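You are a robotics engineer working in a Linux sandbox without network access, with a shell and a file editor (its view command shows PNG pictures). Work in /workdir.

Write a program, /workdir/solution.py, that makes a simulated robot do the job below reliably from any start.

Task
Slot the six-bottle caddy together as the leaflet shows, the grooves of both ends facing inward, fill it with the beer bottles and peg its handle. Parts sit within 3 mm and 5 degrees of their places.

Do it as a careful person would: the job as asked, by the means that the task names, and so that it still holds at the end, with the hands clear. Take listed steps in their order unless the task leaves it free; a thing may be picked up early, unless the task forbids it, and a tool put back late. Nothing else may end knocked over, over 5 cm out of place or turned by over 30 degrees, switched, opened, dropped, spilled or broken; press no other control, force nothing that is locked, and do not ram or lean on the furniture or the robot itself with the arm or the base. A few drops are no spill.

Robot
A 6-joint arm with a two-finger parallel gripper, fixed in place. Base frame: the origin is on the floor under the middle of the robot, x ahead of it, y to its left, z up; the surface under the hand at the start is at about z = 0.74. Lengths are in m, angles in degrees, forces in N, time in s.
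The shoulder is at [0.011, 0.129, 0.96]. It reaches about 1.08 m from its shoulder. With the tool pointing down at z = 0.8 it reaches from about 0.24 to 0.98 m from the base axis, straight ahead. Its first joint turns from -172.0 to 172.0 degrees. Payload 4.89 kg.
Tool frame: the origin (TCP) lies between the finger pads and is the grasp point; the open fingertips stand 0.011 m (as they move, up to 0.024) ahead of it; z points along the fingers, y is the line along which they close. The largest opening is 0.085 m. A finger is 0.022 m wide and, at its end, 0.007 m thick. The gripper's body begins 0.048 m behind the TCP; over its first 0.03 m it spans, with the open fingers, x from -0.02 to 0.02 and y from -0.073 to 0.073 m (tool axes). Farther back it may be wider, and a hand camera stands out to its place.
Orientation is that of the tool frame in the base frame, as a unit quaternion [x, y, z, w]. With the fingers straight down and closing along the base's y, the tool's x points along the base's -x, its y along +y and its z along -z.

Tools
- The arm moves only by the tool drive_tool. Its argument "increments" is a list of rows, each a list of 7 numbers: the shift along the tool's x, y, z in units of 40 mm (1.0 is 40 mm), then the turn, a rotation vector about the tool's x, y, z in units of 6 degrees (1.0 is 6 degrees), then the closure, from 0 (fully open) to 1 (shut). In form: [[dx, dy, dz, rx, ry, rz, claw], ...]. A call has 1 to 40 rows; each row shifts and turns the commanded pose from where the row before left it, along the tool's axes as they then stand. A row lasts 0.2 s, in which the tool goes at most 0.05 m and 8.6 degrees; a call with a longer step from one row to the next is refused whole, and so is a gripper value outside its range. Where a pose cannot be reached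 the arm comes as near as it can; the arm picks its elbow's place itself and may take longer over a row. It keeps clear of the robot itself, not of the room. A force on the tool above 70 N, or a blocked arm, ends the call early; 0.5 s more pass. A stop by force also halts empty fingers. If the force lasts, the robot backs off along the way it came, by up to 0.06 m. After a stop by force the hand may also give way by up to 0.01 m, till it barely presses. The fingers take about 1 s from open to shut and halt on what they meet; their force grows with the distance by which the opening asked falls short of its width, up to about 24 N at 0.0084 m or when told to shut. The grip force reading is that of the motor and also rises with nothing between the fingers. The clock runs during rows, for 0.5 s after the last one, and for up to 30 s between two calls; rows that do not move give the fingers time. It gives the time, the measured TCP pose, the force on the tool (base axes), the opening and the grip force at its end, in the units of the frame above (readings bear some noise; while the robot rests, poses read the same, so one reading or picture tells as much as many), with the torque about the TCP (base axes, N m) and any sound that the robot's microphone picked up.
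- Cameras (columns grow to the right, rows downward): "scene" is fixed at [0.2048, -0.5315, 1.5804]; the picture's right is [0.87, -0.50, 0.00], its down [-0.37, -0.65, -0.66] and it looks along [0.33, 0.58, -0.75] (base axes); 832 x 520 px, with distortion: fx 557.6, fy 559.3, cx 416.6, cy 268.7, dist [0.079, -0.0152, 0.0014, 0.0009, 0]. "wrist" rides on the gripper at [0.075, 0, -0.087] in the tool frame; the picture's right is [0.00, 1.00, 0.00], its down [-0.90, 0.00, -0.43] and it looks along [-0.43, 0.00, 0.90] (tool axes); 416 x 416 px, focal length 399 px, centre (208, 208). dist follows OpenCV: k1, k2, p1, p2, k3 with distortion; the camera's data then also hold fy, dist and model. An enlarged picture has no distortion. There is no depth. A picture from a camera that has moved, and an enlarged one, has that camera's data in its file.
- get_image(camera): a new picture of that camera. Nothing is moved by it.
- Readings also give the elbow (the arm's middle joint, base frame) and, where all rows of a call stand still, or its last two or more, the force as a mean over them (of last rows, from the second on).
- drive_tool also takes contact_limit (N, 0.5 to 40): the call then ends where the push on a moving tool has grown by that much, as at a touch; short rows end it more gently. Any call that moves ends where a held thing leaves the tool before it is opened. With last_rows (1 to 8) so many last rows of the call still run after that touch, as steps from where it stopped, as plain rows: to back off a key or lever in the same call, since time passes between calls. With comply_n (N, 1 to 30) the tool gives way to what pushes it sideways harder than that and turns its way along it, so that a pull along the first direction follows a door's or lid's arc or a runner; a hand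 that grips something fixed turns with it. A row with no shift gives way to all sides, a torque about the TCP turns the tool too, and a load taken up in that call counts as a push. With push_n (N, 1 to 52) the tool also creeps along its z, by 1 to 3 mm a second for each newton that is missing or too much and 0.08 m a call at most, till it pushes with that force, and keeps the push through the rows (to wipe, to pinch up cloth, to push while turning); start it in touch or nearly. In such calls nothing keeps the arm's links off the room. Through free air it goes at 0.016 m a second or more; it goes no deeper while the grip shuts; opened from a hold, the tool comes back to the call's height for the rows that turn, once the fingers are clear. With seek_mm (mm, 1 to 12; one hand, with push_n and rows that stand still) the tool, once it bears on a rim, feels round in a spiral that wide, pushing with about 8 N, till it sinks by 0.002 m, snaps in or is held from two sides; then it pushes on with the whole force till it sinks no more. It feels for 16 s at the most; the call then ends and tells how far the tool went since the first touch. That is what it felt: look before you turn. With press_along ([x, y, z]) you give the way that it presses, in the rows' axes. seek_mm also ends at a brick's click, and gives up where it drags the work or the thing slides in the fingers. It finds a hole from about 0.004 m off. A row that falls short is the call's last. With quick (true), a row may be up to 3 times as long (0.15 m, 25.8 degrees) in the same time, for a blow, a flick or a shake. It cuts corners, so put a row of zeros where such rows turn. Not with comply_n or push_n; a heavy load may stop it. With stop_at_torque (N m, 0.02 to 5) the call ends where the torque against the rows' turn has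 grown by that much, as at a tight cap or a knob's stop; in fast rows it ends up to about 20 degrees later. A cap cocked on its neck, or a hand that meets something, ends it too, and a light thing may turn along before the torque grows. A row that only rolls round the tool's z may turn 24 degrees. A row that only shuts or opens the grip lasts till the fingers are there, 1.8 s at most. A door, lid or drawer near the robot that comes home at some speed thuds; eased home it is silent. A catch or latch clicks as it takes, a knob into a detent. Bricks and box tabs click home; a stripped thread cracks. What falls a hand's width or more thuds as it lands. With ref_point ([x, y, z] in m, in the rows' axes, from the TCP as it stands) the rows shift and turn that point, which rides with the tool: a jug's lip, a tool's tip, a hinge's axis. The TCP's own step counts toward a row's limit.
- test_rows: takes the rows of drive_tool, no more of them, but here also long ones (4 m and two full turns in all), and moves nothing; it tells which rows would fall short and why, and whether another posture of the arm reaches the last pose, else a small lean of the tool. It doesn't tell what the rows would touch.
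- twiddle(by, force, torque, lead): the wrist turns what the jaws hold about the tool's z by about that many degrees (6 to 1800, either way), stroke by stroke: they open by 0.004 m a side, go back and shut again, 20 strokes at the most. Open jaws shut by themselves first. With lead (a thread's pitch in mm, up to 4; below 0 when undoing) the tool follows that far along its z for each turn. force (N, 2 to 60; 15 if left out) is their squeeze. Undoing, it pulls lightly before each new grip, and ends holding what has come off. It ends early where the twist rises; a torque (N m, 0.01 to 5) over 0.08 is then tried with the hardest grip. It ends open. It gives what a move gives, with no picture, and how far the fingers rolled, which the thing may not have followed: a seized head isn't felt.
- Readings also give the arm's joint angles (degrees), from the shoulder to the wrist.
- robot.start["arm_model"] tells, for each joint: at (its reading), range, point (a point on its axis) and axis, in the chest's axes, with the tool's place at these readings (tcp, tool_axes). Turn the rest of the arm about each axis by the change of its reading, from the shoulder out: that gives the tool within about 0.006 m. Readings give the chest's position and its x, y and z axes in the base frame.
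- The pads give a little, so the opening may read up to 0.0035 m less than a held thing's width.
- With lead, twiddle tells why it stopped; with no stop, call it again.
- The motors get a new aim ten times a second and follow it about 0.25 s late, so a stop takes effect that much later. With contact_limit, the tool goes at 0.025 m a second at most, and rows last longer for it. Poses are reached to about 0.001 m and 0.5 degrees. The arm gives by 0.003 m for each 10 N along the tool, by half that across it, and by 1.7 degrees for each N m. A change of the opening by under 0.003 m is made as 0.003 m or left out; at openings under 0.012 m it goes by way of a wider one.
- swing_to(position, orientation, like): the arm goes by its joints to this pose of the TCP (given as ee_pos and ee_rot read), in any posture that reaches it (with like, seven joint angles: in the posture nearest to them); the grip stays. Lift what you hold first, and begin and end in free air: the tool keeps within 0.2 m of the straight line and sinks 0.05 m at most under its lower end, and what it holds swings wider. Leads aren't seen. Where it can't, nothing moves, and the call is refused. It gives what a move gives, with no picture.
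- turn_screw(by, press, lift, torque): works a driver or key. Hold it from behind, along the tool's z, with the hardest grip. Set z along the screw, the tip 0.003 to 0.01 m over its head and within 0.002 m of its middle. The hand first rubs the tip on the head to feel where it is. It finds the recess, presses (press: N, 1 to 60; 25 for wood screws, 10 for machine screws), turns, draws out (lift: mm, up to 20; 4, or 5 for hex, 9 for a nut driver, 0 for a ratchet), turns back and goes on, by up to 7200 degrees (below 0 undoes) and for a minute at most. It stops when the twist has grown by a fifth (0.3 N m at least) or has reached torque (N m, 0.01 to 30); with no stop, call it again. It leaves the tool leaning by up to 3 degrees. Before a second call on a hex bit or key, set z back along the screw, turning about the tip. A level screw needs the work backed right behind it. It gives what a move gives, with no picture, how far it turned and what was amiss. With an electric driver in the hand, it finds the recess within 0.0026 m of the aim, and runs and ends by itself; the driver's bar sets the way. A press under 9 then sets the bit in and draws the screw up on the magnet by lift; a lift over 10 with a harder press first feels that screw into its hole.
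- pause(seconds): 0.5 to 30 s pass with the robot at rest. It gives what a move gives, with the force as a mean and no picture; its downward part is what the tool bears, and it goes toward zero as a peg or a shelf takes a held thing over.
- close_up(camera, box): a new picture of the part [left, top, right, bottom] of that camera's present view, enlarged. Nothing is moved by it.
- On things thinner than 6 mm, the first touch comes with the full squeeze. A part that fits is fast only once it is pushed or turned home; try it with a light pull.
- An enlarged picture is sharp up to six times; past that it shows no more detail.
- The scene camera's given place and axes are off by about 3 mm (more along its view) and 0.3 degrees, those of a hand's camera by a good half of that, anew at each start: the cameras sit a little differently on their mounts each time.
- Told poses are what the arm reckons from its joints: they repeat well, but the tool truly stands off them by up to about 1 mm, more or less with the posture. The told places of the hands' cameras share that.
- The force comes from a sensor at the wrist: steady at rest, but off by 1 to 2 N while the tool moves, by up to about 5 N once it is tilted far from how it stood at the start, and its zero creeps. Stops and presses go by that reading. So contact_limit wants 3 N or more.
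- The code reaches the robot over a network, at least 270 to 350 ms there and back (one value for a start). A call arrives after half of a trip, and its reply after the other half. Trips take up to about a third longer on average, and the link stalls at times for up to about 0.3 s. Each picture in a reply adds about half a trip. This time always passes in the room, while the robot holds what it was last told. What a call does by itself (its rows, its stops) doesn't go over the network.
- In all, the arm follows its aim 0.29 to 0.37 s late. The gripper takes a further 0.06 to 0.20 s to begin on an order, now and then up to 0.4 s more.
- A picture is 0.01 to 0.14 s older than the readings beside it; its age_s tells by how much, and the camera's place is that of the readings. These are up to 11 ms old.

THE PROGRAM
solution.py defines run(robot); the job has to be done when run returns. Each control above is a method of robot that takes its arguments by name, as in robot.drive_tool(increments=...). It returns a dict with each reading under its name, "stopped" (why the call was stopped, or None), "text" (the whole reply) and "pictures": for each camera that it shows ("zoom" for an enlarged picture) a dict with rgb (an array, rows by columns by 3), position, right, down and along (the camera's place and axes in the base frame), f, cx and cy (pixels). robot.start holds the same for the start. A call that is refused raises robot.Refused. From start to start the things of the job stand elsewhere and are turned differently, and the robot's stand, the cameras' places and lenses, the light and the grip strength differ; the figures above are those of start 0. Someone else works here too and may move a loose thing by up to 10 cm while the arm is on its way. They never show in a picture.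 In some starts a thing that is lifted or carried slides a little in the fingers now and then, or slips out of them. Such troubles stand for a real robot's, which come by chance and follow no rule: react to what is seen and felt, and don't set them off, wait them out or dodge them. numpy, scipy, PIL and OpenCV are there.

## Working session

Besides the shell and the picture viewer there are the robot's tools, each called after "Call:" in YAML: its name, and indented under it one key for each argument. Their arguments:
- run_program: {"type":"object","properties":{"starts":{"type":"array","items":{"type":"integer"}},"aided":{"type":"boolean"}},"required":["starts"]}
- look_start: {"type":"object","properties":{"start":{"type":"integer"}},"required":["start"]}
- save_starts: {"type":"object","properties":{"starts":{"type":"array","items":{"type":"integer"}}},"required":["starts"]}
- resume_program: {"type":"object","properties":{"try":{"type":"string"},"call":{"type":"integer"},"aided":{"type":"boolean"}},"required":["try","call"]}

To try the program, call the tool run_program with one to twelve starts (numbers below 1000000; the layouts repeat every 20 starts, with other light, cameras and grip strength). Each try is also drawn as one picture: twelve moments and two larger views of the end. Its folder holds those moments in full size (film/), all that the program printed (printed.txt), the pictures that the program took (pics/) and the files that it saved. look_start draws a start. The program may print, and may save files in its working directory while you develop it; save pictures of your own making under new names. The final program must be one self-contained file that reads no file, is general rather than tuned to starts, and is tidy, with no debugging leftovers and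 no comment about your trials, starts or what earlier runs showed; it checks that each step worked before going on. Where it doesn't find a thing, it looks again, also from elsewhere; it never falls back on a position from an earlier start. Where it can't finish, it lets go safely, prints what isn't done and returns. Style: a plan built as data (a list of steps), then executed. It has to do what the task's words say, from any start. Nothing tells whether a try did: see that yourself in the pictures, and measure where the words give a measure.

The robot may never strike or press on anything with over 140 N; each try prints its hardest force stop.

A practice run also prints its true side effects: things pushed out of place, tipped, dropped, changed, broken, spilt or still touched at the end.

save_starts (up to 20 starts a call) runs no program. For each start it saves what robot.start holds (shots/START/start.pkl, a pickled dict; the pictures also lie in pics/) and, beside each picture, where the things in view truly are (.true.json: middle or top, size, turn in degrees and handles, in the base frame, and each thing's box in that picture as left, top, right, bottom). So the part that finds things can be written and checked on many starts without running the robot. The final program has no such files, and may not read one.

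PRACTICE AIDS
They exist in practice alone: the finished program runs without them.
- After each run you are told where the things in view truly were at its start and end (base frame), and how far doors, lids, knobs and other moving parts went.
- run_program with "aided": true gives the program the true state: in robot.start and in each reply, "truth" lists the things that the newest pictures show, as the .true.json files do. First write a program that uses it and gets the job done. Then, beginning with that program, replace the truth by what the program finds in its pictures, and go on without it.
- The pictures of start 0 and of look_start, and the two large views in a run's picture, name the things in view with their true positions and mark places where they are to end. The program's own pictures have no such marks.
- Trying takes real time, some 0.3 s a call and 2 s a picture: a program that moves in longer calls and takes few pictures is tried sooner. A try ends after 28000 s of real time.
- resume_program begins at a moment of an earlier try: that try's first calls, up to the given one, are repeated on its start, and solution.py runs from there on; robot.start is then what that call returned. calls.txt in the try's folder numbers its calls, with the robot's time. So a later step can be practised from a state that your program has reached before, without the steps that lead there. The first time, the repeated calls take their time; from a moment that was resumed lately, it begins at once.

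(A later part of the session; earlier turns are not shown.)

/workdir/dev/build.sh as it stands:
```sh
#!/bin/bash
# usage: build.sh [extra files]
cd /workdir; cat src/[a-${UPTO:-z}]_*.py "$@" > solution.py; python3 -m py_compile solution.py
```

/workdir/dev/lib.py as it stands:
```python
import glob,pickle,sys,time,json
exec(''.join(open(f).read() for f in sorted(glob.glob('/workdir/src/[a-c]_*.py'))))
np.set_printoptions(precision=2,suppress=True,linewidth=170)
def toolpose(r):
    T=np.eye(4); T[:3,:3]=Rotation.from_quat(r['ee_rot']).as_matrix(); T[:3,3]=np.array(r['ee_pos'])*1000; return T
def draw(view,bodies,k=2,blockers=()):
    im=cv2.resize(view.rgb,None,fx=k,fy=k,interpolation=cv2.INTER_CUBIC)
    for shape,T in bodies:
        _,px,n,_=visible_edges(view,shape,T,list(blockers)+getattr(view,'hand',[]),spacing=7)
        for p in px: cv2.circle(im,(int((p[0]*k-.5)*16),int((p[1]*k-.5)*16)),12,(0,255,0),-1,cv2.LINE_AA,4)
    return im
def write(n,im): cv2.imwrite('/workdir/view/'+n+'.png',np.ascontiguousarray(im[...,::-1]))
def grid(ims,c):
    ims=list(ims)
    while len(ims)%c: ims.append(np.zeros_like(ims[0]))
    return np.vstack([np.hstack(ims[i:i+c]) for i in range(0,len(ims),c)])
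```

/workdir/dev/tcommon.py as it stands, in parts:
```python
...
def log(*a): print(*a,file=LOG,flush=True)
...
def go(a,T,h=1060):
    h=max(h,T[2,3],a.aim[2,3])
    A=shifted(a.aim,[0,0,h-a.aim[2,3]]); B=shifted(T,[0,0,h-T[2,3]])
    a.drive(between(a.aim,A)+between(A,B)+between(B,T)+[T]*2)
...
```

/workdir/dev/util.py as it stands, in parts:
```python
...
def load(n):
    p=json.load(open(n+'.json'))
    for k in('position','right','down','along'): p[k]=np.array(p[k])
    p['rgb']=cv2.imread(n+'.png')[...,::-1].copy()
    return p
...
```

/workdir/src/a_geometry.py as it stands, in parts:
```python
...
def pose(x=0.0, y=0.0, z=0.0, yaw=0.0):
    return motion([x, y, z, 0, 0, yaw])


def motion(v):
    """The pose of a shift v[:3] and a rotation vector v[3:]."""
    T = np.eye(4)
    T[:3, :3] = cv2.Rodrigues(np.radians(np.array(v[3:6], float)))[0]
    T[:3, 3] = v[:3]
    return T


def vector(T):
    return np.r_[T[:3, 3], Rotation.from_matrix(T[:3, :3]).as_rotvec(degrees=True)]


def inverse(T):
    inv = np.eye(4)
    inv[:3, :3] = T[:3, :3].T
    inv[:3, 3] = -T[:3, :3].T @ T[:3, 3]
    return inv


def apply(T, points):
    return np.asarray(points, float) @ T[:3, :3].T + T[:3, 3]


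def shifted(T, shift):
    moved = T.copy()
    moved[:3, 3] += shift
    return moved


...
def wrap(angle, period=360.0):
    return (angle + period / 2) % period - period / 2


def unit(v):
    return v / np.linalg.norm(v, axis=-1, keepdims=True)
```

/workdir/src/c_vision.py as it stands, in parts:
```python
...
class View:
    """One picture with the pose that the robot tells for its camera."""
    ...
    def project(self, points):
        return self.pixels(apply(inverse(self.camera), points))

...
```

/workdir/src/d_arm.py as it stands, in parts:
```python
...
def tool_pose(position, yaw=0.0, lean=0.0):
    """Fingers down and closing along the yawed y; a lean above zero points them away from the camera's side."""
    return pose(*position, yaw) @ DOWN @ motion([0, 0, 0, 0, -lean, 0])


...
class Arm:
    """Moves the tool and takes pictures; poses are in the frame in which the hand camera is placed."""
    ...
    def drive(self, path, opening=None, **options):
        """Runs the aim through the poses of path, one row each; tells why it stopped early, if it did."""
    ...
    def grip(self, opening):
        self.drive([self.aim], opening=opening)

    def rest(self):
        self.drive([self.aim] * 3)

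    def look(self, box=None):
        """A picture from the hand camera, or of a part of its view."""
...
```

View /workdir/view/p.png

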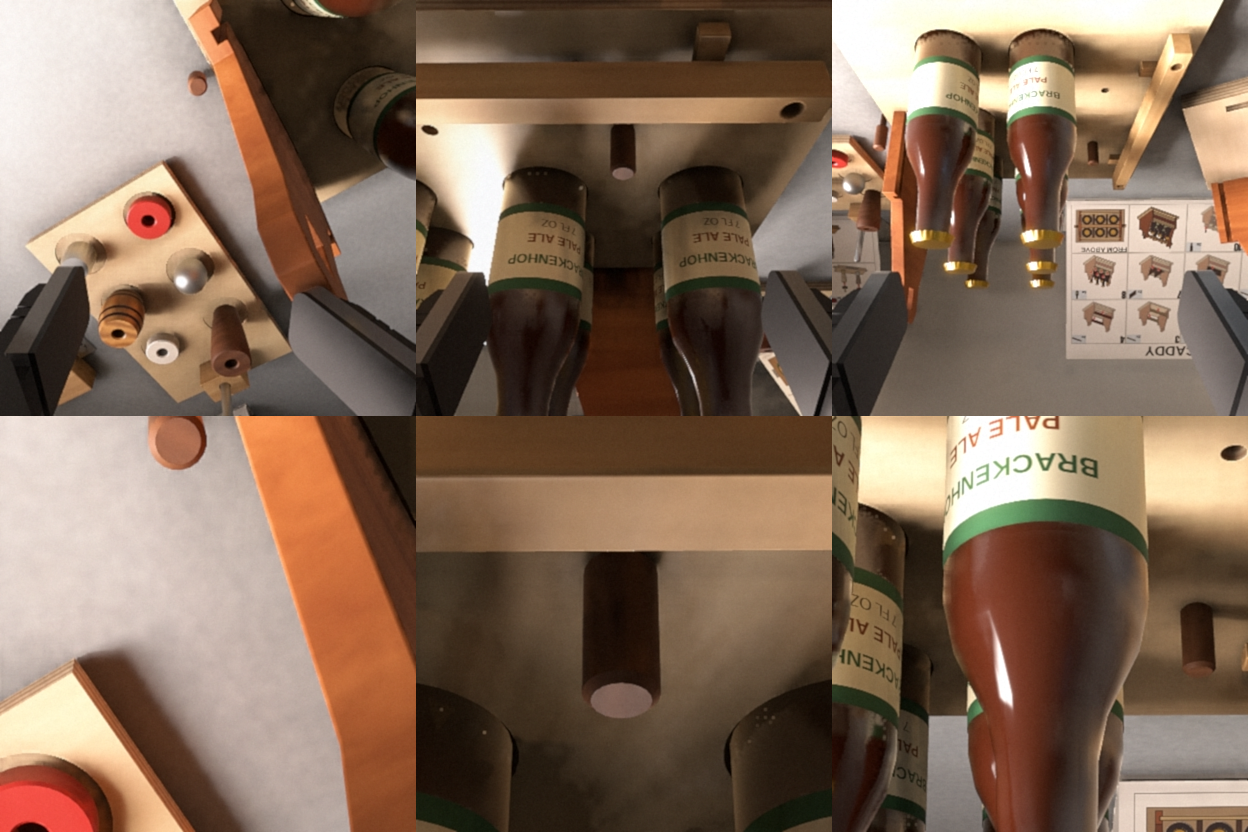

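```bash
cd /workdir && cat > /tmp/a.py <<'E'
exec(open('/workdir/dev/lib.py').read())
for n in (0,1,7,13):
    s=pickle.load(open(f'shots/{n}/start.pkl','rb'))
    if n==0: print([k for k in s]); print(json.dumps(s['arm_model'],default=lambda o:np.asarray(o).tolist()))
    print(n,s['chest position'],s['chest axes'],s['ee_pos'],s['joint angles'],s['elbow'])
for n in range(20):
    s=pickle.load(open(f'shots/{n}/start.pkl','rb')); print(s['chest position'],s['ee_pos'],np.array(s['pictures']['scene']['position']),round(s['pictures']['scene']['f']))
print(open(glob.glob('shots/0/pics/*scene*.true.json')[0]).read()[:700])
E
python3 /tmp/a.py
```

```text
['stopped', 'text', 'time', 'ee_pos', 'ee_rot', 'contact_force', 'wrist_torque', 'width', 'grip_force', 'joint angles', 'elbow', 'chest position', 'chest axes', 'pictures', 'arm_model']
{"at": [20.72, -1.71, 0.0, 115.21, 113.39, 89.96, 20.67], "range": [[-170.0, 170.0], [-95.0, 112.0], [0.0, 0.0], [2.0, 164.0], [-66.0, 273.0], [-170.0, 170.0], [-175.0, 175.0]], "point": [[0.06, 0.0, 0.0], [0.0112, 0.1291, 0.0], [0.0112, 0.1291, 0.0], [0.0457, 0.0021, 0.4248], [0.3819, 0.1293, 0.2685], [0.337, 0.248, 0.2685], [0.4303, 0.2834, 0.1683]], "axis": [[0.0, 0.0, 1.0], [-0.3538, 0.9353, 0.0], [0.0, 0.0, 0.0], [-0.3538, 0.9353, 0.0], [0.3538, -0.9353, 0.0], [-0.9353, -0.3538, 0.0018], [-0.0019, 0.0, -1.0]], "slides": [false, false, false, false, false, false, false], "tcp": [0.43, 0.2834, 0.0263], "tool_axes": [[-1.0, -0.0009, 0.0019], [-0.0009, 1.0, 0.0], [-0.0019, 0.0, -1.0]]}
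0 [-0.0002, 0.0001, 0.9601] [[1.0, 0.0004, 0.0], [-0.0004, 1.0, 0.0], [0.0, 0.0, 1.0]] [0.4298, 0.2838, 0.9863] [20.7, -1.7, 0.0, 115.2, 113.4, 90.0, 20.7] [0.0459, 0.0019, 1.3851]
1 [-0.0002, -0.0001, 0.9601] [[1.0, 0.0004, 0.0], [-0.0004, 1.0, 0.0], [0.0, 0.0, 1.0]] [0.5587, -0.1702, 0.9927] [-33.6, 6.3, 0.0, 105.9, 112.2, 90.1, -33.7] [0.103, -0.02, 1.3821]
7 [0.0, 0.0, 0.9599] [[1.0, 0.0, 0.0], [0.0, 1.0, 0.0], [0.0, 0.0, 1.0]] [0.5601, -0.0253, 1.0793] [-18.4, -0.6, 0.0, 100.0, 99.4, 90.0, -18.4] [0.058, 0.0079, 1.385]
13 [-0.0001, -0.0001, 0.9599] [[1.0, 0.0004, 0.0], [-0.0004, 1.0, 0.0], [0.0, 0.0, 1.0]] [0.4805, -0.1769, 0.9947] [-39.9, -3.7, 0.0, 115.8, 112.1, 90.0, -40.0] [0.044, 0.023, 1.384]
[-0.0002, 0.0001, 0.9601] [0.4298, 0.2838, 0.9863] [ 0.2  -0.53  1.58] 558
[-0.0002, -0.0001, 0.9601] [0.5587, -0.1702, 0.9927] [0.52 1.08 1.92] 694
[0.0, -0.0001, 0.96] [0.5597, -0.0287, 1.0581] [0.01 0.63 1.38] 646
[-0.0001, -0.0, 0.9601] [0.3556, 0.408, 0.9855] [0.5  0.96 1.42] 562
[0.0, -0.0, 0.9598] [0.5066, 0.3491, 1.0325] [ 0.34 -0.38  1.72] 525
[0.0001, 0.0002, 0.96] [0.4772, -0.293, 1.0432] [0.66 0.71 1.72] 488
[-0.0001, 0.0001, 0.96] [0.4613, -0.006, 0.9965] [0.13 1.47 1.99] 707
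[0.0, 0.0, 0.9599] [0.5601, -0.0253, 1.0793] [0.17 0.74 1.52] 534
[0.0001, 0.0001, 0.9601] [0.4142, 0.3482, 1.0377] [ 0.69 -0.63  1.53] 491
[-0.0001, -0.0, 0.96] [0.561, -0.0038, 1.0302] [0.5  0.79 1.68] 447
[0.0001, 0.0002, 0.96] [0.2952, 0.4364, 1.0793] [0.17 1.17 1.56] 707
[-0.0001, -0.0002, 0.9601] [0.4192, -0.2006, 1.0264] [ 0.37 -1.04  1.69] 686
[-0.0001, -0.0001, 0.96] [0.5606, 0.1773, 1.0315] [ 0.2  -0.58  1.54] 645
[-0.0001, -0.0001, 0.9599] [0.4805, -0.1769, 0.9947] [0.15 0.82 1.97] 638
[-0.0001, -0.0, 0.9599] [0.3791, -0.2391, 1.0894] [0.44 0.9  1.48] 508
[-0.0002, -0.0001, 0.9599] [0.3715, 0.403, 1.0493] [0.43 0.72 1.55] 463
[0.0001, 0.0001, 0.9601] [0.4277, 0.2788, 1.0871] [0.02 1.13 1.53] 707
[0.0001, 0.0001, 0.9599] [0.4705, -0.2449, 1.0188] [0.37 0.69 1.69] 444
[-0.0002, -0.0001, 0.9599] [0.4244, 0.4199, 1.0237] [ 0.11 -0.37  1.61] 606
[-0.0, 0.0, 0.9599] [0.3978, 0.342, 0.9982] [ 0.54 -0.52  1.57] 463
{"time_s": 0.0, "things": [{"name": "caddy floor", "centre": [0.628, 0.085, 0.749], "size": [0.246, 0.17, 0.018], "yaw": -153.0, "tilt": 0, "foot_top_z": [0.74, 0.758], "box": [378, 215, 515, 334]}, {"name": "caddy end", "centre": [0.632, 0.508, 0.854], "size": [0.012, 0.158, 0.218], "yaw": -90.0, "tilt": 0, "foot_top_z": [0.745, 0.963], "box": [321, 72, 387, 164]}, {"name": "handle peg", "centre": [0.591, -0.368, 0.762], "size": [0.013, 0.013, 0.044], "yaw": 30.0, "tilt": 0, "foot_top_z": [0.74, 0.783], "box": [586, 462, 600, 481]}, {"name": "caddy end", "centre": [0.632, -0.336, 0.854], "size": [0.012, 0.158, 0.218], "yaw": 90.0, "tilt": 0, "foot_top_z": [0.745, 0.963], "box": [554, 361, 6
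```

```bash
cd /workdir && cat > /tmp/b.py <<'E'
exec(open('/workdir/dev/lib.py').read())
def side(v,c,rr,zz,k):
    rgb,f,ce,cam=v
    d=np.array([c[0],c[1],0])-cam[:3,3]; d[2]=0; d=unit(d); u=np.array([-d[1],d[0],0])
    R,Z=np.meshgrid(np.arange(-rr,rr,1/k),np.arange(zz[1],zz[0],-1/k))
    P=np.array([c[0],c[1],0])+R[...,None]*u+Z[...,None]*np.array([0,0,1.])
    L=apply(inverse(cam),P); px=ce+f*L[...,:2]/L[...,2:]-.5
    im=cv2.remap(rgb,px[...,0].astype('f4'),px[...,1].astype('f4'),cv2.INTER_CUBIC)
    im=(255*(im/255.)**.7).astype('u1')
    for z in range(int(zz[0]//10*10+10),zz[1],10):
        y=int((zz[1]-z)*k); im[y,:12]=(0,255,255); cv2.putText(im,str(z),(14,y+4),0,.35,(0,255,255))
    for r in range(-rr//5*5,rr,5): im[:,int((r+rr)*k)][::8]=(0,255,0)
    return im
sk=motion([-1.21,-1.32,-1.74,0.06,0.13,-0.02])
p2=pickle.load(open('runs/009_start0/p2.pkl','rb')); p1=pickle.load(open('runs/009_start0/p1.pkl','rb'))
a=side(p2[0],(472,-192),40,(740,935),4); b=side(p1[1],(622,-132),20,(748,800),15); c=side(p2[0],(591,-368),20,(738,790),15)
write('p',np.hstack([a,b,c]))
E
python3 /tmp/b.py
```

```text
(no output)
```

View /workdir/view/p.png

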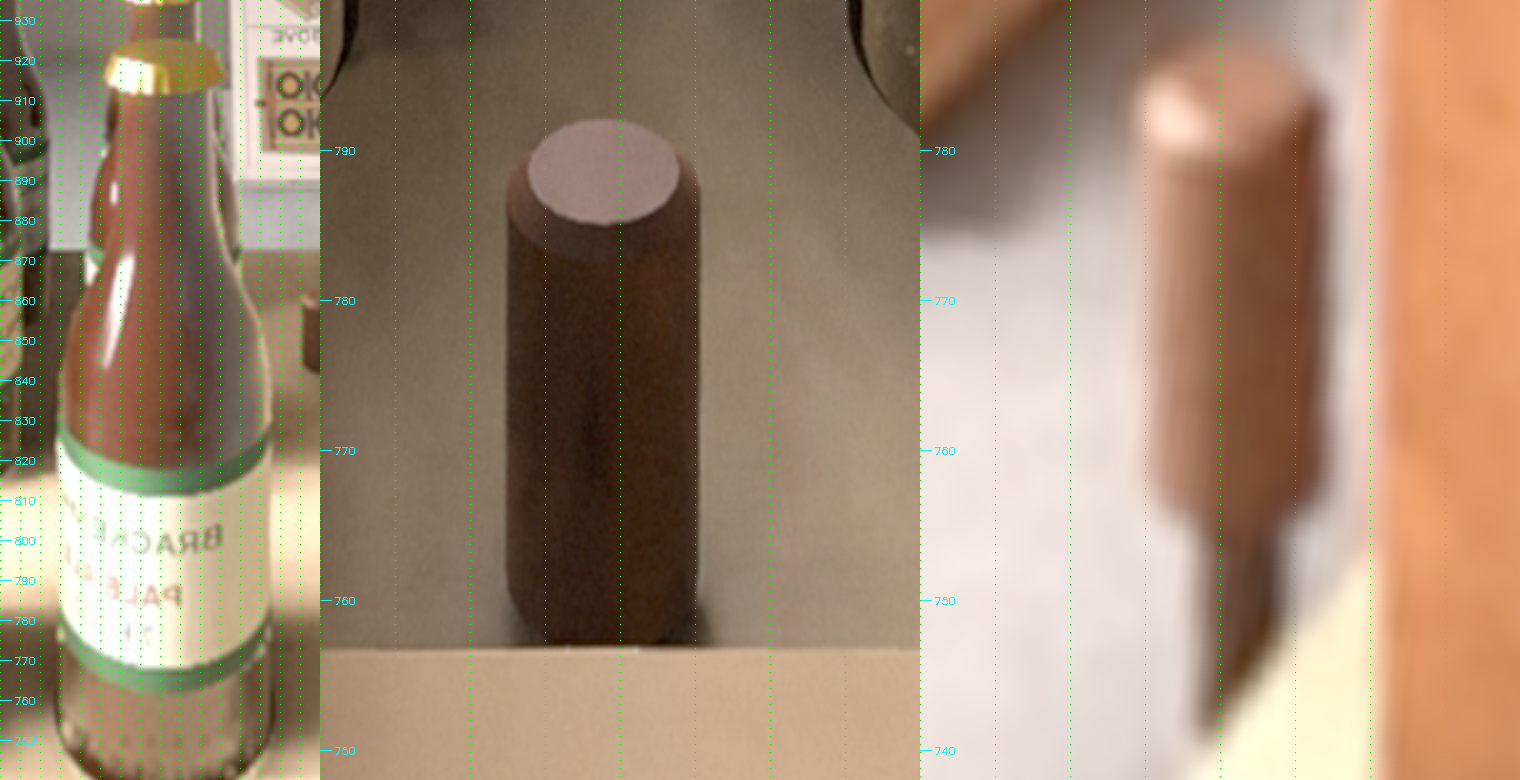

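```bash
cd /workdir && cat > dev/t3.py <<'E'
BASE=np.array([60.,0,960])
def axes(T):
    z=T[:3,2]; W=T[:3,3]-242*z-BASE
    j1=np.arctan2(W[1],W[0])-np.arcsin(134/np.hypot(*W[:2]))
    u=np.array([np.cos(j1),np.sin(j1),0]); a=np.array([-u[1],u[0],0]); up=np.array([0,0,1.])
    n=unit(np.cross(z,a)); P=W-99.8*n; px,pz=P@u,P[2]; d=np.hypot(px,pz)
    e=np.arctan2(pz,px)+np.arccos((425**2+d*d-392**2)/(2*425*d))
    E=425*(np.cos(e)*u+np.sin(e)*up)
    J=[]
    for p,ax in ((0*u,up),(0*u,a),(E,a),(P,a),(W,n),(W,z)):
        J.append(np.r_[np.radians(1)*np.cross(ax,T[:3,3]-BASE-p),ax])
    return np.array(J).T
def off(T,v):
    R=motion([0,0,0,*v[3:]]); X=T.copy(); X[:3,:3]=R[:3,:3]@T[:3,:3]; X[:3,3]+=v[:3]; return X
def run(robot):
    a=Arm(robot)
    cam=np.array(robot.start['pictures']['scene']['position'])*1000
    P=np.array([520,-150,1130.])
    d=cam-P; yaw=np.degrees(np.arctan2(d[1],d[0]))+180
    out=[]
    sc=robot.start['pictures']['scene']
    for y,w in ((yaw,85),(yaw,40),(yaw,9),(yaw-90,9)):
        T=tool_pose(P,wrap(y),0)
        go(a,T,1130); a.grip(w); a.rest()
        v=a.look([0,0,70,70]); c=View(sc).project(apply(a.pose,[0,0,-60]))
        p=robot.close_up(camera='scene',box=[int(c[0]-90),int(c[1]-90),int(c[0]+90),int(c[1]+90)])['pictures']['zoom']
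        out.append((p,a.pose.copy(),a.width))
    pickle.dump(out,open('hand.pkl','wb'))
    rng=np.random.default_rng(0)
    T0=tool_pose([700,100,1010],40)
    go(a,T0,1130)
    J=axes(T0); dq=np.linalg.solve(J,[0,0,6,0,0,0]); log('dq',dq)
    m=np.array([.3,.3,.4,.7,.7,.8]); big=np.where(dq<-1e-6,-1,1)*np.maximum(np.abs(dq),m)
    v=J@big; log('v',v)
    for name,ks in {'mono':(1,1,1,.7,.45,.25,.1,0,0),'fast':(1,1,1,0,0),'osc':(1,1,-.7,-.7,.5,.5,-.35,-.35,.25,.25,-.15,-.15,.08,.08,0,0)}.items():
        L=[];M=[]
        for i in range(8):
            T=off(T0,rng.normal(0,1,6)*[.4,.4,0,0,0,.15])
            a.drive([off(T,k*v) for k in ks]); a.look([0,0,70,70])
            L.append(np.r_[a.pose[:3,3]-a.aim[:3,3],vector(inverse(a.aim)@a.pose)[3:]])
            a.drive([shifted(T,[0,0,-k]) for k in (1,2,3,4,4)]); a.look([0,0,70,70])
            M.append(np.r_[a.pose[:3,3]-a.aim[:3,3],vector(inverse(a.aim)@a.pose)[3:]])
        log(name,np.mean(L,0),np.std(L,0)); log('  then',np.mean(M,0),np.std(M,0))
E
dev/build.sh dev/tcommon.py dev/t3.py
```

```text
(no output)
```

Call:
run_program:
  starts: [0]

```text
start 0: the program ran to its end; ended at 179 s after 117 calls; force stops 0; side effects: none; picture: runs/010_start0/film.png
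truly, at the start (base frame, m): caddy floor middle [0.628, 0.085, 0.749], turned -153.0 degrees; caddy end middle [0.632, 0.508, 0.854], turned -90.0 degrees; handle peg middle [0.591, -0.368, 0.762], turned 30.0 degrees; caddy end middle [0.632, -0.336, 0.854], turned 90.0 degrees; maple slat middle [0.614, 0.424, 0.765], turned 0.0 degrees; maple slat middle [0.614, 0.322, 0.765], turned 0.0 degrees; red slat middle [0.614, 0.458, 0.765], turned 0.0 degrees; red slat middle [0.614, 0.356, 0.765], turned 0.0 degrees; maple slat middle [0.614, 0.288, 0.765], turned 0.0 degrees; maple slat middle [0.614, 0.39, 0.765], turned 0.0 degrees; long divider middle [0.435, 0.39, 0.784], turned -90.0 degrees; short divider middle [0.479, 0.463, 0.781], turned -90.0 degrees; short divider middle [0.479, 0.317, 0.781], turned -90.0 degrees; small beer bottle middle [0.472, -0.192, 0.837], turned -150.0 degrees; small beer bottle middle [0.572, -0.192, 0.837], turned -125.0 degrees; small beer bottle middle [0.672, -0.192, 0.837], turned -100.0 degrees
truly, at the end (base frame, m): caddy floor middle [0.628, 0.085, 0.749], turned -153.0 degrees; caddy end middle [0.632, 0.508, 0.854], turned -90.0 degrees; handle peg middle [0.591, -0.368, 0.762], turned 30.0 degrees; caddy end middle [0.632, -0.336, 0.854], turned 90.0 degrees; maple slat middle [0.614, 0.424, 0.765], turned 0.0 degrees; maple slat middle [0.614, 0.322, 0.765], turned 0.0 degrees; red slat middle [0.614, 0.458, 0.765], turned 0.0 degrees; red slat middle [0.614, 0.356, 0.765], turned 0.0 degrees; maple slat middle [0.614, 0.288, 0.765], turned 0.0 degrees; maple slat middle [0.614, 0.39, 0.765], turned 0.0 degrees; long divider middle [0.435, 0.39, 0.784], turned -90.0 degrees; short divider middle [0.479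, 0.463, 0.781], turned -90.0 degrees; short divider middle [0.479, 0.317, 0.781], turned -90.0 degrees; small beer bottle middle [0.472, -0.192, 0.837], turned -150.0 degrees; small beer bottle middle [0.572, -0.192, 0.837], turned -125.0 degrees; small beer bottle middle [0.672, -0.192, 0.837], turned -100.0 degrees
```

```bash
cd /workdir && cat runs/010_start0/log.txt; cat > /tmp/b.py <<'E'
exec(open('/workdir/dev/lib.py').read())
ims=[]
for i,(p,T,w) in enumerate(pickle.load(open('runs/010_start0/hand.pkl','rb'))):
    v=View(p); k=2.4
    A,Z=np.meshgrid(np.arange(-110,110,1/k),np.arange(-170,40,1/k))
    P=np.stack([0*A,A,Z],-1) if i<3 else np.stack([A,0*A,Z],-1)
    px=v.project(apply(T,P))-.5
    im=cv2.remap(v.rgb,px[...,0].astype('f4'),px[...,1].astype('f4'),cv2.INTER_CUBIC)
    im=(255*(im/255.)**.7).astype('u1')
    for z in range(-160,40,20):
        y=int((z+170)*k); im[y,::6]=(0,255,255); cv2.putText(im,str(z),(0,y),0,.35,(0,255,255))
    for r in range(-100,110,20): im[::6,int((r+110)*k)]=(0,255,0); cv2.putText(im,str(r),(int((r+110)*k),500),0,.35,(0,255,0))
    ims.append(im); print(w, apply(inverse(T),v.camera[:3,3]))
write('p',grid(ims,2))
E
python3 /tmp/b.py
```

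```text
dq [-0.   -0.21 -0.61  0.82  0.    0.  ]
v [-0.44  6.31  6.94  0.69 -0.12 -0.5 ]
mono [ 0.14 -0.51  0.06 -0.23 -0.08  0.03] [0.41 0.18 0.3  0.14 0.04 0.12]
  then [ 0.26 -0.5   0.02 -0.23 -0.08  0.02] [0.39 0.22 0.26 0.14 0.05 0.12]
fast [ 0.45 -0.5  -0.45 -0.14  0.01  0.06] [0.18 0.27 0.34 0.14 0.08 0.13]
  then [ 0.34 -0.39 -0.52 -0.14  0.01  0.07] [0.17 0.29 0.3  0.13 0.09 0.13]
osc [ 0.31 -0.48 -1.42  0.02  0.1  -0.04] [0.22 0.12 0.38 0.09 0.17 0.21]
  then [ 0.37 -0.54 -1.43  0.01  0.1  -0.04] [0.3  0.21 0.49 0.08 0.17 0.21]
85.3 [ 493.42    1.54 -451.32]
39.699999999999996 [ 493.4     1.54 -451.34]
9.700000000000001 [ 493.42    1.52 -451.31]
9.700000000000001 [  -0.93 -495.   -450.08]
```

View /workdir/view/p.png

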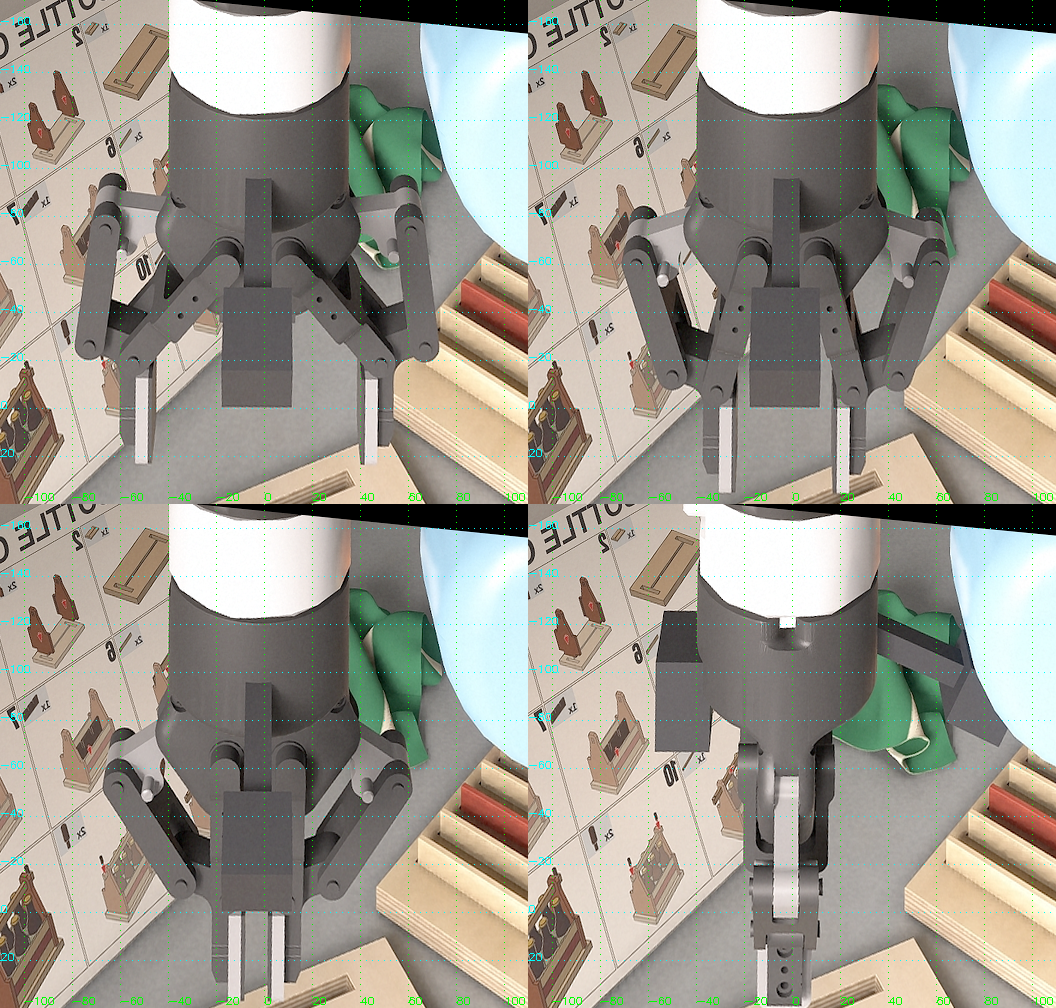

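```bash
cd /workdir && python3 - <<'E'
s=open('dev/t3.py').read()
s=s[:s.index('def run')]+'''
def run(robot):
    a=Arm(robot)
    T0=tool_pose([700,100,1010],40)
    go(a,T0,1130)
    J=axes(T0); dq=np.linalg.solve(J,[0,0,6,0,0,0])
    m=np.array([.3,.3,.4,.7,.7,.8]); big=np.where(dq<-1e-6,-1,1)*np.maximum(np.abs(dq),m)
    v=J@big
    def show(tag):
        a.look([0,0,70,70])
        e=np.r_[a.pose[:3,3]-T0[:3,3],vector(a.pose@inverse(T0))[3:]]
        log(tag,e,'q',np.linalg.solve(J,e)*100)
    for i in range(5):
        a.drive([off(T0,k*v) for k in (1,1,1,.7,.45,.25,.1,0,0)]); show('same')
    a.rest(); show('rest'); a.rest(); show('rest')
    for i in range(8):
        T=shifted(T0,[0.2*i,0,0])
        a.drive([off(T,k*v) for k in (1,1,1,.7,.45,.25,.1,0,0)]); show('sweep %.1f'%(.2*i))
    for i in range(8,20):
        a.drive([shifted(T0,[0.2*i,0,0])]*2); show('step %.1f'%(.2*i))
    for i in range(6):
        T=shifted(T0,[0.2*i,0,0])
        a.drive([off(T,k*v) for k in (3,3,3,0,0)]); show('jump %.1f'%(.2*i))
'''
open('dev/t4.py','w').write(s)
E
dev/build.sh dev/tcommon.py dev/t4.py
```

```text
(no output)
```

Call:
run_program:
  starts: [0]

```text
start 0: the program ran to its end; ended at 90 s after 67 calls; force stops 0; side effects: none; picture: runs/011_start0/film.png
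truly, at the start (base frame, m): caddy floor middle [0.628, 0.085, 0.749], turned -153.0 degrees; caddy end middle [0.632, 0.508, 0.854], turned -90.0 degrees; handle peg middle [0.591, -0.368, 0.762], turned 30.0 degrees; caddy end middle [0.632, -0.336, 0.854], turned 90.0 degrees; maple slat middle [0.614, 0.424, 0.765], turned 0.0 degrees; maple slat middle [0.614, 0.322, 0.765], turned 0.0 degrees; red slat middle [0.614, 0.458, 0.765], turned 0.0 degrees; red slat middle [0.614, 0.356, 0.765], turned 0.0 degrees; maple slat middle [0.614, 0.288, 0.765], turned 0.0 degrees; maple slat middle [0.614, 0.39, 0.765], turned 0.0 degrees; long divider middle [0.435, 0.39, 0.784], turned -90.0 degrees; short divider middle [0.479, 0.463, 0.781], turned -90.0 degrees; short divider middle [0.479, 0.317, 0.781], turned -90.0 degrees; small beer bottle middle [0.472, -0.192, 0.837], turned -150.0 degrees; small beer bottle middle [0.572, -0.192, 0.837], turned -125.0 degrees; small beer bottle middle [0.672, -0.192, 0.837], turned -100.0 degrees
truly, at the end (base frame, m): caddy floor middle [0.628, 0.085, 0.749], turned -153.0 degrees; caddy end middle [0.632, 0.508, 0.854], turned -90.0 degrees; handle peg middle [0.591, -0.368, 0.762], turned 30.0 degrees; caddy end middle [0.632, -0.336, 0.854], turned 90.0 degrees; maple slat middle [0.614, 0.424, 0.765], turned 0.0 degrees; maple slat middle [0.614, 0.322, 0.765], turned 0.0 degrees; red slat middle [0.614, 0.458, 0.765], turned 0.0 degrees; red slat middle [0.614, 0.356, 0.765], turned 0.0 degrees; maple slat middle [0.614, 0.288, 0.765], turned 0.0 degrees; maple slat middle [0.614, 0.39, 0.765], turned 0.0 degrees; long divider middle [0.435, 0.39, 0.784], turned -90.0 degrees; short divider middle [0.479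, 0.463, 0.781], turned -90.0 degrees; short divider middle [0.479, 0.317, 0.781], turned -90.0 degrees; small beer bottle middle [0.472, -0.192, 0.837], turned -150.0 degrees; small beer bottle middle [0.572, -0.192, 0.837], turned -125.0 degrees; small beer bottle middle [0.672, -0.192, 0.837], turned -100.0 degrees
```

```bash
cd /workdir && cat runs/011_start0/log.txt
```

```text
same [ 0.23 -0.17 -0.4   0.03  0.03 -0.02] q [-2.51  5.22 -2.01 -0.43  2.86 -0.04]
same [ 0.05 -0.26  0.11  0.04  0.02 -0.03] q [-3.75  0.22 -2.53  4.12  3.71 -0.81]
same [-0.27 -0.64  0.21  0.04  0.02 -0.02] q [-7.49 -4.92  3.1   4.18  4.13 -5.98]
same [ 0.01 -0.63  0.3   0.05  0.04 -0.02] q [-7.53 -0.75 -4.62  9.64  4.82 -5.83]
same [ 0.12 -0.74 -0.3   0.05  0.04 -0.03] q [-8.5   2.5  -0.09  1.53  4.87 -5.63]
rest [ 0.11 -0.73 -0.3   0.06  0.04 -0.02] q [-8.57  2.57 -0.31  2.14  5.32 -6.1 ]
rest [ 0.11 -0.74 -0.3   0.05  0.04 -0.03] q [-8.52  2.6  -0.31  2.1   5.06 -5.95]
sweep 0.0 [-0.06 -0.73 -0.08  0.06  0.03 -0.03] q [-8.83 -1.14  1.99  2.38  5.7  -5.6 ]
sweep 0.2 [ 0.91 -0.61 -0.29  0.06  0.04 -0.02] q [ -7.39  13.18 -15.37   6.49   5.97  -5.58]
sweep 0.4 [ 0.84 -0.8  -0.16  0.07  0.02 -0.02] q [ -9.42  10.28 -12.65   4.54   6.82  -7.9 ]
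sweep 0.6 [ 0.75 -0.89 -0.25  0.08  0.01 -0.02] q [-10.64   8.96  -9.36   2.24   7.69  -8.52]
sweep 0.8 [ 0.94 -0.58 -0.15  0.09  0.02 -0.02] q [ -8.08  11.98 -15.33   5.8    8.64  -5.78]
sweep 1.0 [ 1.17 -0.44 -0.25  0.18  0.   -0.02] q [-10.32  13.93 -16.2    3.49  18.18  -7.92]
sweep 1.2 [ 1.38 -0.33 -0.34  0.18 -0.01 -0.02] q [ -9.3   16.76 -18.62   2.22  18.39  -7.69]
sweep 1.4 [ 1.37 -0.52 -0.24  0.19 -0.   -0.02] q [-11.21  16.17 -19.41   4.19  18.7   -9.31]
step 1.6 [ 2.28 -1.02 -0.13  0.19 -0.01 -0.02] q [-15.32  26.36 -35.25   9.    18.91 -13.65]
step 1.8 [ 2.38 -1.02 -0.14  0.19 -0.01 -0.01] q [-15.17  27.71 -37.11   9.58  18.57 -13.77]
step 2.0 [ 2.38 -1.02 -0.13  0.19 -0.01 -0.01] q [-15.18  27.63 -36.97   9.26  18.58 -13.7 ]
step 2.2 [ 2.38 -1.02 -0.13  0.19 -0.01 -0.01] q [-15.18  27.63 -36.97   9.26  18.58 -13.7 ]
step 2.4 [ 2.98 -0.   -0.23  0.2  -0.01 -0.01] q [ -6.17  37.97 -50.28  12.63  19.89  -4.77]
step 2.6 [ 2.98 -0.   -0.23  0.2  -0.01 -0.01] q [ -6.12  37.93 -50.17  12.37  19.68  -4.72]
step 2.8 [ 3.67 -0.33 -0.35  0.18 -0.01 -0.01] q [ -7.92  47.19 -61.48  14.71  17.54  -7.04]
step 3.0 [ 3.67 -0.33 -0.35  0.18 -0.01 -0.01] q [ -7.91  47.13 -61.39  14.55  17.55  -7.19]
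step 3.2 [ 3.67 -0.33 -0.35  0.18 -0.01 -0.01] q [ -7.92  47.19 -61.48  14.71  17.54  -7.04]
step 3.4 [ 3.67 -0.33 -0.35  0.18 -0.01 -0.01] q [ -7.92  47.19 -61.48  14.71  17.54  -7.04]
step 3.6 [ 3.67 -0.33 -0.35  0.18 -0.01 -0.01] q [ -7.92  47.19 -61.48  14.71  17.54  -7.04]
step 3.8 [ 4.15  0.46 -0.36  0.18  0.01 -0.02] q [ -0.54  56.08 -74.25  20.36  17.6    1.1 ]
jump 0.0 [ 0.16  0.11 -0.92  0.14 -0.06 -0.02] q [ -4.47   1.45  13.27 -19.75  14.45  -2.73]
jump 0.2 [ 0.42  0.51 -0.65 -0.04 -0.09 -0.03] q [  6.33   4.79   5.5  -19.59  -3.96   9.33]
jump 0.4 [ 1.19  0.35 -0.83  0.07 -0.11  0.03] q [  0.69  13.56  -3.84 -19.89   7.92  -1.82]
jump 0.6 [ 1.07  0.1  -0.63 -0.22 -0.06 -0.26] q [  9.85  15.61 -10.63 -12.13 -22.03  36.26]
jump 0.8 [ 1.31  0.77 -0.42 -0.06 -0.04 -0.24] q [  9.89  19.14 -19.67  -3.48  -5.93  33.92]
jump 1.0 [ 0.99  0.22 -0.29 -0.08 -0.08 -0.26] q [  5.43  11.51  -9.67 -10.06  -7.8   31.86]
```

```bash
cd /workdir && cat > /tmp/b.py <<'E'
exec(open('/workdir/dev/lib.py').read())
fs=sorted(glob.glob('runs/011_start0/pics/*.png')); print(len(fs),fs[:4])
L=[l.split('[')[0] for l in open('runs/011_start0/log.txt')]
fs=fs[-len(L):]
def load(f):
    j=json.load(open(f[:-4]+'.json')); j['rgb']=cv2.imread(f)[...,::-1]; return j
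print({k:v for k,v in load(fs[0]).items() if k!='rgb'})
vs=[View(load(f)) for f in fs]
g=lambda v: cv2.GaussianBlur(v.rgb.astype('f4').mean(2),(0,0),2)
r=vs[0]; d=r.told[:3,2]; ray=r.told[:3,:3]@np.r_[(208-r.centre)/r.f,1]; P=r.told[:3,3]+ray*(758-r.told[2,3])/ray[2]; print(P)
for l,v in zip(L,vs):
    w=np.eye(2,3,dtype='f4'); _,w=cv2.findTransformECC(g(r),g(v),w,cv2.MOTION_TRANSLATION)
    print(l.ljust(10),'seen',w[:,2],'told',v.project(P)-r.project(P))
write('p',np.hstack([vs[0].rgb,vs[20].rgb]))
E
python3 /tmp/b.py
```

```text
35 ['runs/011_start0/pics/000_scene.png', 'runs/011_start0/pics/000_wrist.png', 'runs/011_start0/pics/004_zoom.png', 'runs/011_start0/pics/006_zoom.png']
{'position': [0.6428, 0.0516, 1.097], 'right': [-0.6425, 0.7664, 0.0007], 'down': [0.6919, 0.5797, 0.4303], 'along': [0.3293, 0.2769, -0.9027], 'f': 2372.4, 'cx': 1236.1, 'cy': 1236.1, 'age_s': 0.041}
[738.6  -43.74 758.  ]
same       seen [0. 0.] told [0. 0.]
same       seen [1.5  1.85] told [1.34 1.12]
same       seen [2.28 5.64] told [2.78 4.9 ]
same       seen [2.38 3.85] told [3.36 3.47]
same       seen [0.97 3.66] told [2.77 3.64]
rest       seen [0.85 3.55] told [2.42 3.58]
rest       seen [0.8  3.53] told [2.54 3.68]
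sweep 0.0  seen [0.5  4.07] told [2.47 4.39]
sweep 0.2  seen [ 1.55 -3.07] told [ 4.51 -2.42]
sweep 0.4  seen [ 2.93 -2.52] told [ 6.03 -1.86]
sweep 0.6  seen [ 2.69 -2.27] told [ 5.78 -0.95]
sweep 0.8  seen [ 1.48 -5.  ] told [ 4.22 -3.91]
sweep 1.0  seen [-1.05 -8.3 ] told [ 0.63 -8.73]
sweep 1.2  seen [ -1.74 -13.58] told [  0.54 -11.04]
sweep 1.4  seen [ -0.45 -11.4 ] told [ 1.9  -9.83]
step 1.6   seen [  5.91 -14.46] told [  9.17 -13.35]
step 1.8   seen [  5.9  -14.41] told [  9.67 -13.91]
step 2.0   seen [  6.04 -14.3 ] told [  9.74 -13.99]
step 2.2   seen [  4.94 -11.75] told [  9.74 -13.99]
step 2.4   seen [  1.59 -22.22] told [  4.27 -23.48]
step 2.6   seen [  1.62 -22.23] told [  4.42 -23.48]
step 2.8   seen [  7.44 -24.96] told [  9.67 -25.61]
step 3.0   seen [  7.77 -25.58] told [  9.69 -25.69]
step 3.2   seen [  7.93 -24.85] told [  9.67 -25.61]
step 3.4   seen [  7.89 -25.47] told [  9.67 -25.61]
step 3.6   seen [  7.62 -25.03] told [  9.67 -25.61]
step 3.8   seen [  4.73 -32.42] told [  5.63 -32.37]
jump 0.0   seen [-4.16 -4.37] told [-6.27 -5.87]
jump 0.2   seen [ 0.34 -7.88] told [ 0.3  -6.23]
jump 0.4   seen [ -0.6  -15.29] told [ -0.01 -14.45]
jump 0.6   seen [8.96 1.2 ] told [10.46  1.32]
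jump 0.8   seen [ 0.2  -8.75] told [ 1.15 -7.38]
jump 1.0   seen [ 5.87 -3.21] told [ 5.5  -2.65]
```

```bash
cd /workdir && cat > dev/t4.py <<'E'
def run(robot):
    a=Arm(robot)
    T0=tool_pose([700,100,1010],40)
    go(a,T0,1130)
    def series(tag,n,dz,rows,**k):
        L=[]
        for i in range(n):
            a.drive([shifted(a.aim,[0,0,dz*(j+1)]) for j in range(rows)],**k)
            L.append(np.r_[a.pose[:3,3]-a.aim[:3,3],vector(a.pose@inverse(a.aim))[3:]])
        L=np.array(L); log(tag,'mean',L.mean(0),'std',L.std(0),'dstd',np.diff(L,axis=0).std(0))
        for k in (0,1,2,5): log('   ',np.round(L[:,k]*(10 if k<3 else 100)).astype(int))
    series('1x1',24,-1,1)
    series('4x1',20,1,4)
    series('1x4',20,-4,1)
    series('4x1 cl',20,-1,4,contact_limit=4)
    series('8x.5',16,.5,8)
    series('10x2',10,2,10)
E
dev/build.sh dev/tcommon.py dev/t4.py
```

```text
(no output)
```

Call:
run_program:
  starts: [0]

```text
start 0: the program ran to its end; ended at 197 s after 111 calls; force stops 0; side effects: none; picture: runs/012_start0/film.png
truly, at the start (base frame, m): caddy floor middle [0.628, 0.085, 0.749], turned -153.0 degrees; caddy end middle [0.632, 0.508, 0.854], turned -90.0 degrees; handle peg middle [0.591, -0.368, 0.762], turned 30.0 degrees; caddy end middle [0.632, -0.336, 0.854], turned 90.0 degrees; maple slat middle [0.614, 0.424, 0.765], turned 0.0 degrees; maple slat middle [0.614, 0.322, 0.765], turned 0.0 degrees; red slat middle [0.614, 0.458, 0.765], turned 0.0 degrees; red slat middle [0.614, 0.356, 0.765], turned 0.0 degrees; maple slat middle [0.614, 0.288, 0.765], turned 0.0 degrees; maple slat middle [0.614, 0.39, 0.765], turned 0.0 degrees; long divider middle [0.435, 0.39, 0.784], turned -90.0 degrees;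 short divider middle [0.479, 0.463, 0.781], turned -90.0 degrees; short divider middle [0.479, 0.317, 0.781], turned -90.0 degrees; small beer bottle middle [0.472, -0.192, 0.837], turned -150.0 degrees; small beer bottle middle [0.572, -0.192, 0.837], turned -125.0 degrees; small beer bottle middle [0.672, -0.192, 0.837], turned -100.0 degrees
truly, at the end (base frame, m): caddy floor middle [0.628, 0.085, 0.749], turned -153.0 degrees; caddy end middle [0.632, 0.508, 0.854], turned -90.0 degrees; handle peg middle [0.591, -0.368, 0.762], turned 30.0 degrees; caddy end middle [0.632, -0.336, 0.854], turned 90.0 degrees; maple slat middle [0.614, 0.424, 0.765], turned 0.0 degrees; maple slat middle [0.614, 0.322, 0.765], turned 0.0 degrees; red slat middle [0.614, 0.458, 0.765], turned 0.0 degrees; red slat middle [0.614, 0.356, 0.765], turned 0.0 degrees; maple slat middle [0.614, 0.288, 0.765], turned 0.0 degrees; maple slat middle [0.614, 0.39, 0.765], turned 0.0 degrees; long divider middle [0.435, 0.39, 0.784], turned -90.0 degrees; short divider middle [0.479, 0.463, 0.781], turned -90.0 degrees; short divider middle [0.479, 0.317, 0.781], turned -90.0 degrees; small beer bottle middle [0.472, -0.192, 0.837], turned -150.0 degrees; small beer bottle middle [0.572, -0.192, 0.837], turned -125.0 degrees; small beer bottle middle [0.672, -0.192, 0.837], turned -100.0 degrees
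```

```bash
cd /workdir && cat runs/012_start0/log.txt
```

```text
1x1 mean [-0.43 -0.68 -0.16 -0.11 -0.04 -0.23] std [0.08 0.13 0.07 0.   0.   0.  ] dstd [0.13 0.17 0.11 0.   0.   0.  ]
    [-4 -4 -5 -4 -4 -4 -2 -5 -3 -4 -3 -4 -3 -3 -4 -5 -5 -4 -6 -4 -5 -4 -4 -4]
    [-9 -7 -8 -8 -7 -7 -7 -7 -9 -8 -7 -4 -7 -6 -7 -6 -5 -5 -9 -6 -8 -6 -7 -6]
    [-2 -2 -1 -1 -2 -1 -3 -2 -3 -1 -2 -1 -3 -1 -2 -2 -2 -1 -2 -1 -1 -1 -1 -2]
    [-23 -23 -23 -23 -23 -23 -23 -23 -23 -23 -23 -23 -23 -23 -23 -23 -23 -23 -23 -23 -23 -23 -23 -23]
4x1 mean [-0.32 -0.37 -0.3  -0.11 -0.04 -0.23] std [0.23 0.13 0.28 0.   0.   0.  ] dstd [0.23 0.15 0.49 0.   0.   0.  ]
    [-9 -4 -2 -2 -5 -4 -3 -4 -4 -5 -6 -1  0 -2 -3  1 -2 -3 -1  0]
    [-4 -6 -6 -4 -4 -3 -3 -3 -2 -2 -2 -4 -5 -6 -3 -3 -5 -3 -5 -3]
    [-1 -6  0 -4 -4 -2 -1  3 -8 -2 -2 -6 -4 -1 -8 -2 -3 -2 -8 -1]
    [-23 -23 -23 -23 -23 -23 -23 -23 -23 -23 -23 -23 -23 -23 -23 -23 -23 -23 -23 -23]
1x4 mean [-0.19 -0.13 -0.17 -0.11 -0.04 -0.23] std [0.15 0.09 0.24 0.   0.   0.  ] dstd [0.22 0.13 0.31 0.   0.   0.  ]
    [-1 -2  1  0 -3 -2  0 -2 -3  2 -2 -3 -2 -3 -4 -1 -3 -2 -3 -1]
    [-2 -2 -3 -2 -1 -1 -2 -2 -1 -1 -3  0 -2 -1 -1 -2 -1 -1  1 -1]
    [-5  1 -1 -1 -2 -3 -3 -7 -2  0  0 -1 -5 -2 -3 -5  2  1 -1  2]
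    [-23 -23 -23 -23 -23 -23 -23 -23 -23 -23 -23 -23 -23 -23 -23 -23 -23 -23 -23 -23]
4x1 cl mean [-0.49 -0.55 -0.31 -0.11 -0.04 -0.23] std [0.21 0.18 0.33 0.   0.   0.  ] dstd [0.14 0.14 0.49 0.   0.   0.  ]
    [-5 -7 -6 -8 -8 -6 -7 -6 -6 -4 -4 -5 -3 -3 -4 -5 -2 -2 -1 -1]
    [-8 -8 -6 -9 -7 -7 -7 -5 -7 -6 -5 -4 -5 -5 -5 -4 -5 -5 -2 -2]
    [-3 -5 -1 -2 -4 -6 -7  1 -6 -6  2  0 -5 -6 -8  3 -2 -5 -6  2]
    [-23 -23 -23 -23 -23 -23 -23 -23 -23 -23 -23 -23 -23 -23 -23 -23 -23 -23 -23 -23]
8x.5 mean [-0.4  -0.35 -0.43 -0.11 -0.04 -0.23] std [0.34 0.31 0.26 0.   0.   0.  ] dstd [0.48 0.28 0.37 0.   0.   0.  ]
    [-2 -4 -3 -2 -5 -3 -4 -3 -2 -9  2  4 -8 -7 -8 -7]
    [ -3  -1  -2  -1   0  -1  -2  -1  -1  -8  -2  -4  -8  -7  -7 -10]
    [ -5  -2   1 -10  -7  -4  -6  -4  -2  -3  -3  -7  -7  -5  -2  -4]
    [-23 -23 -23 -23 -23 -23 -23 -23 -23 -23 -23 -23 -23 -23 -23 -23]
10x2 mean [-0.2  -0.45 -0.16 -0.11 -0.04 -0.23] std [0.24 0.14 0.29 0.   0.   0.  ] dstd [0.18 0.13 0.52 0.   0.   0.  ]
    [-5 -4 -6 -3  0  1  0  1  0 -2]
    [-7 -5 -4 -5 -5 -6 -5 -3 -4 -2]
    [-1  0  0  0 -9  2 -3 -3  0 -3]
    [-23 -23 -23 -23 -23 -23 -23 -23 -23 -23]
```

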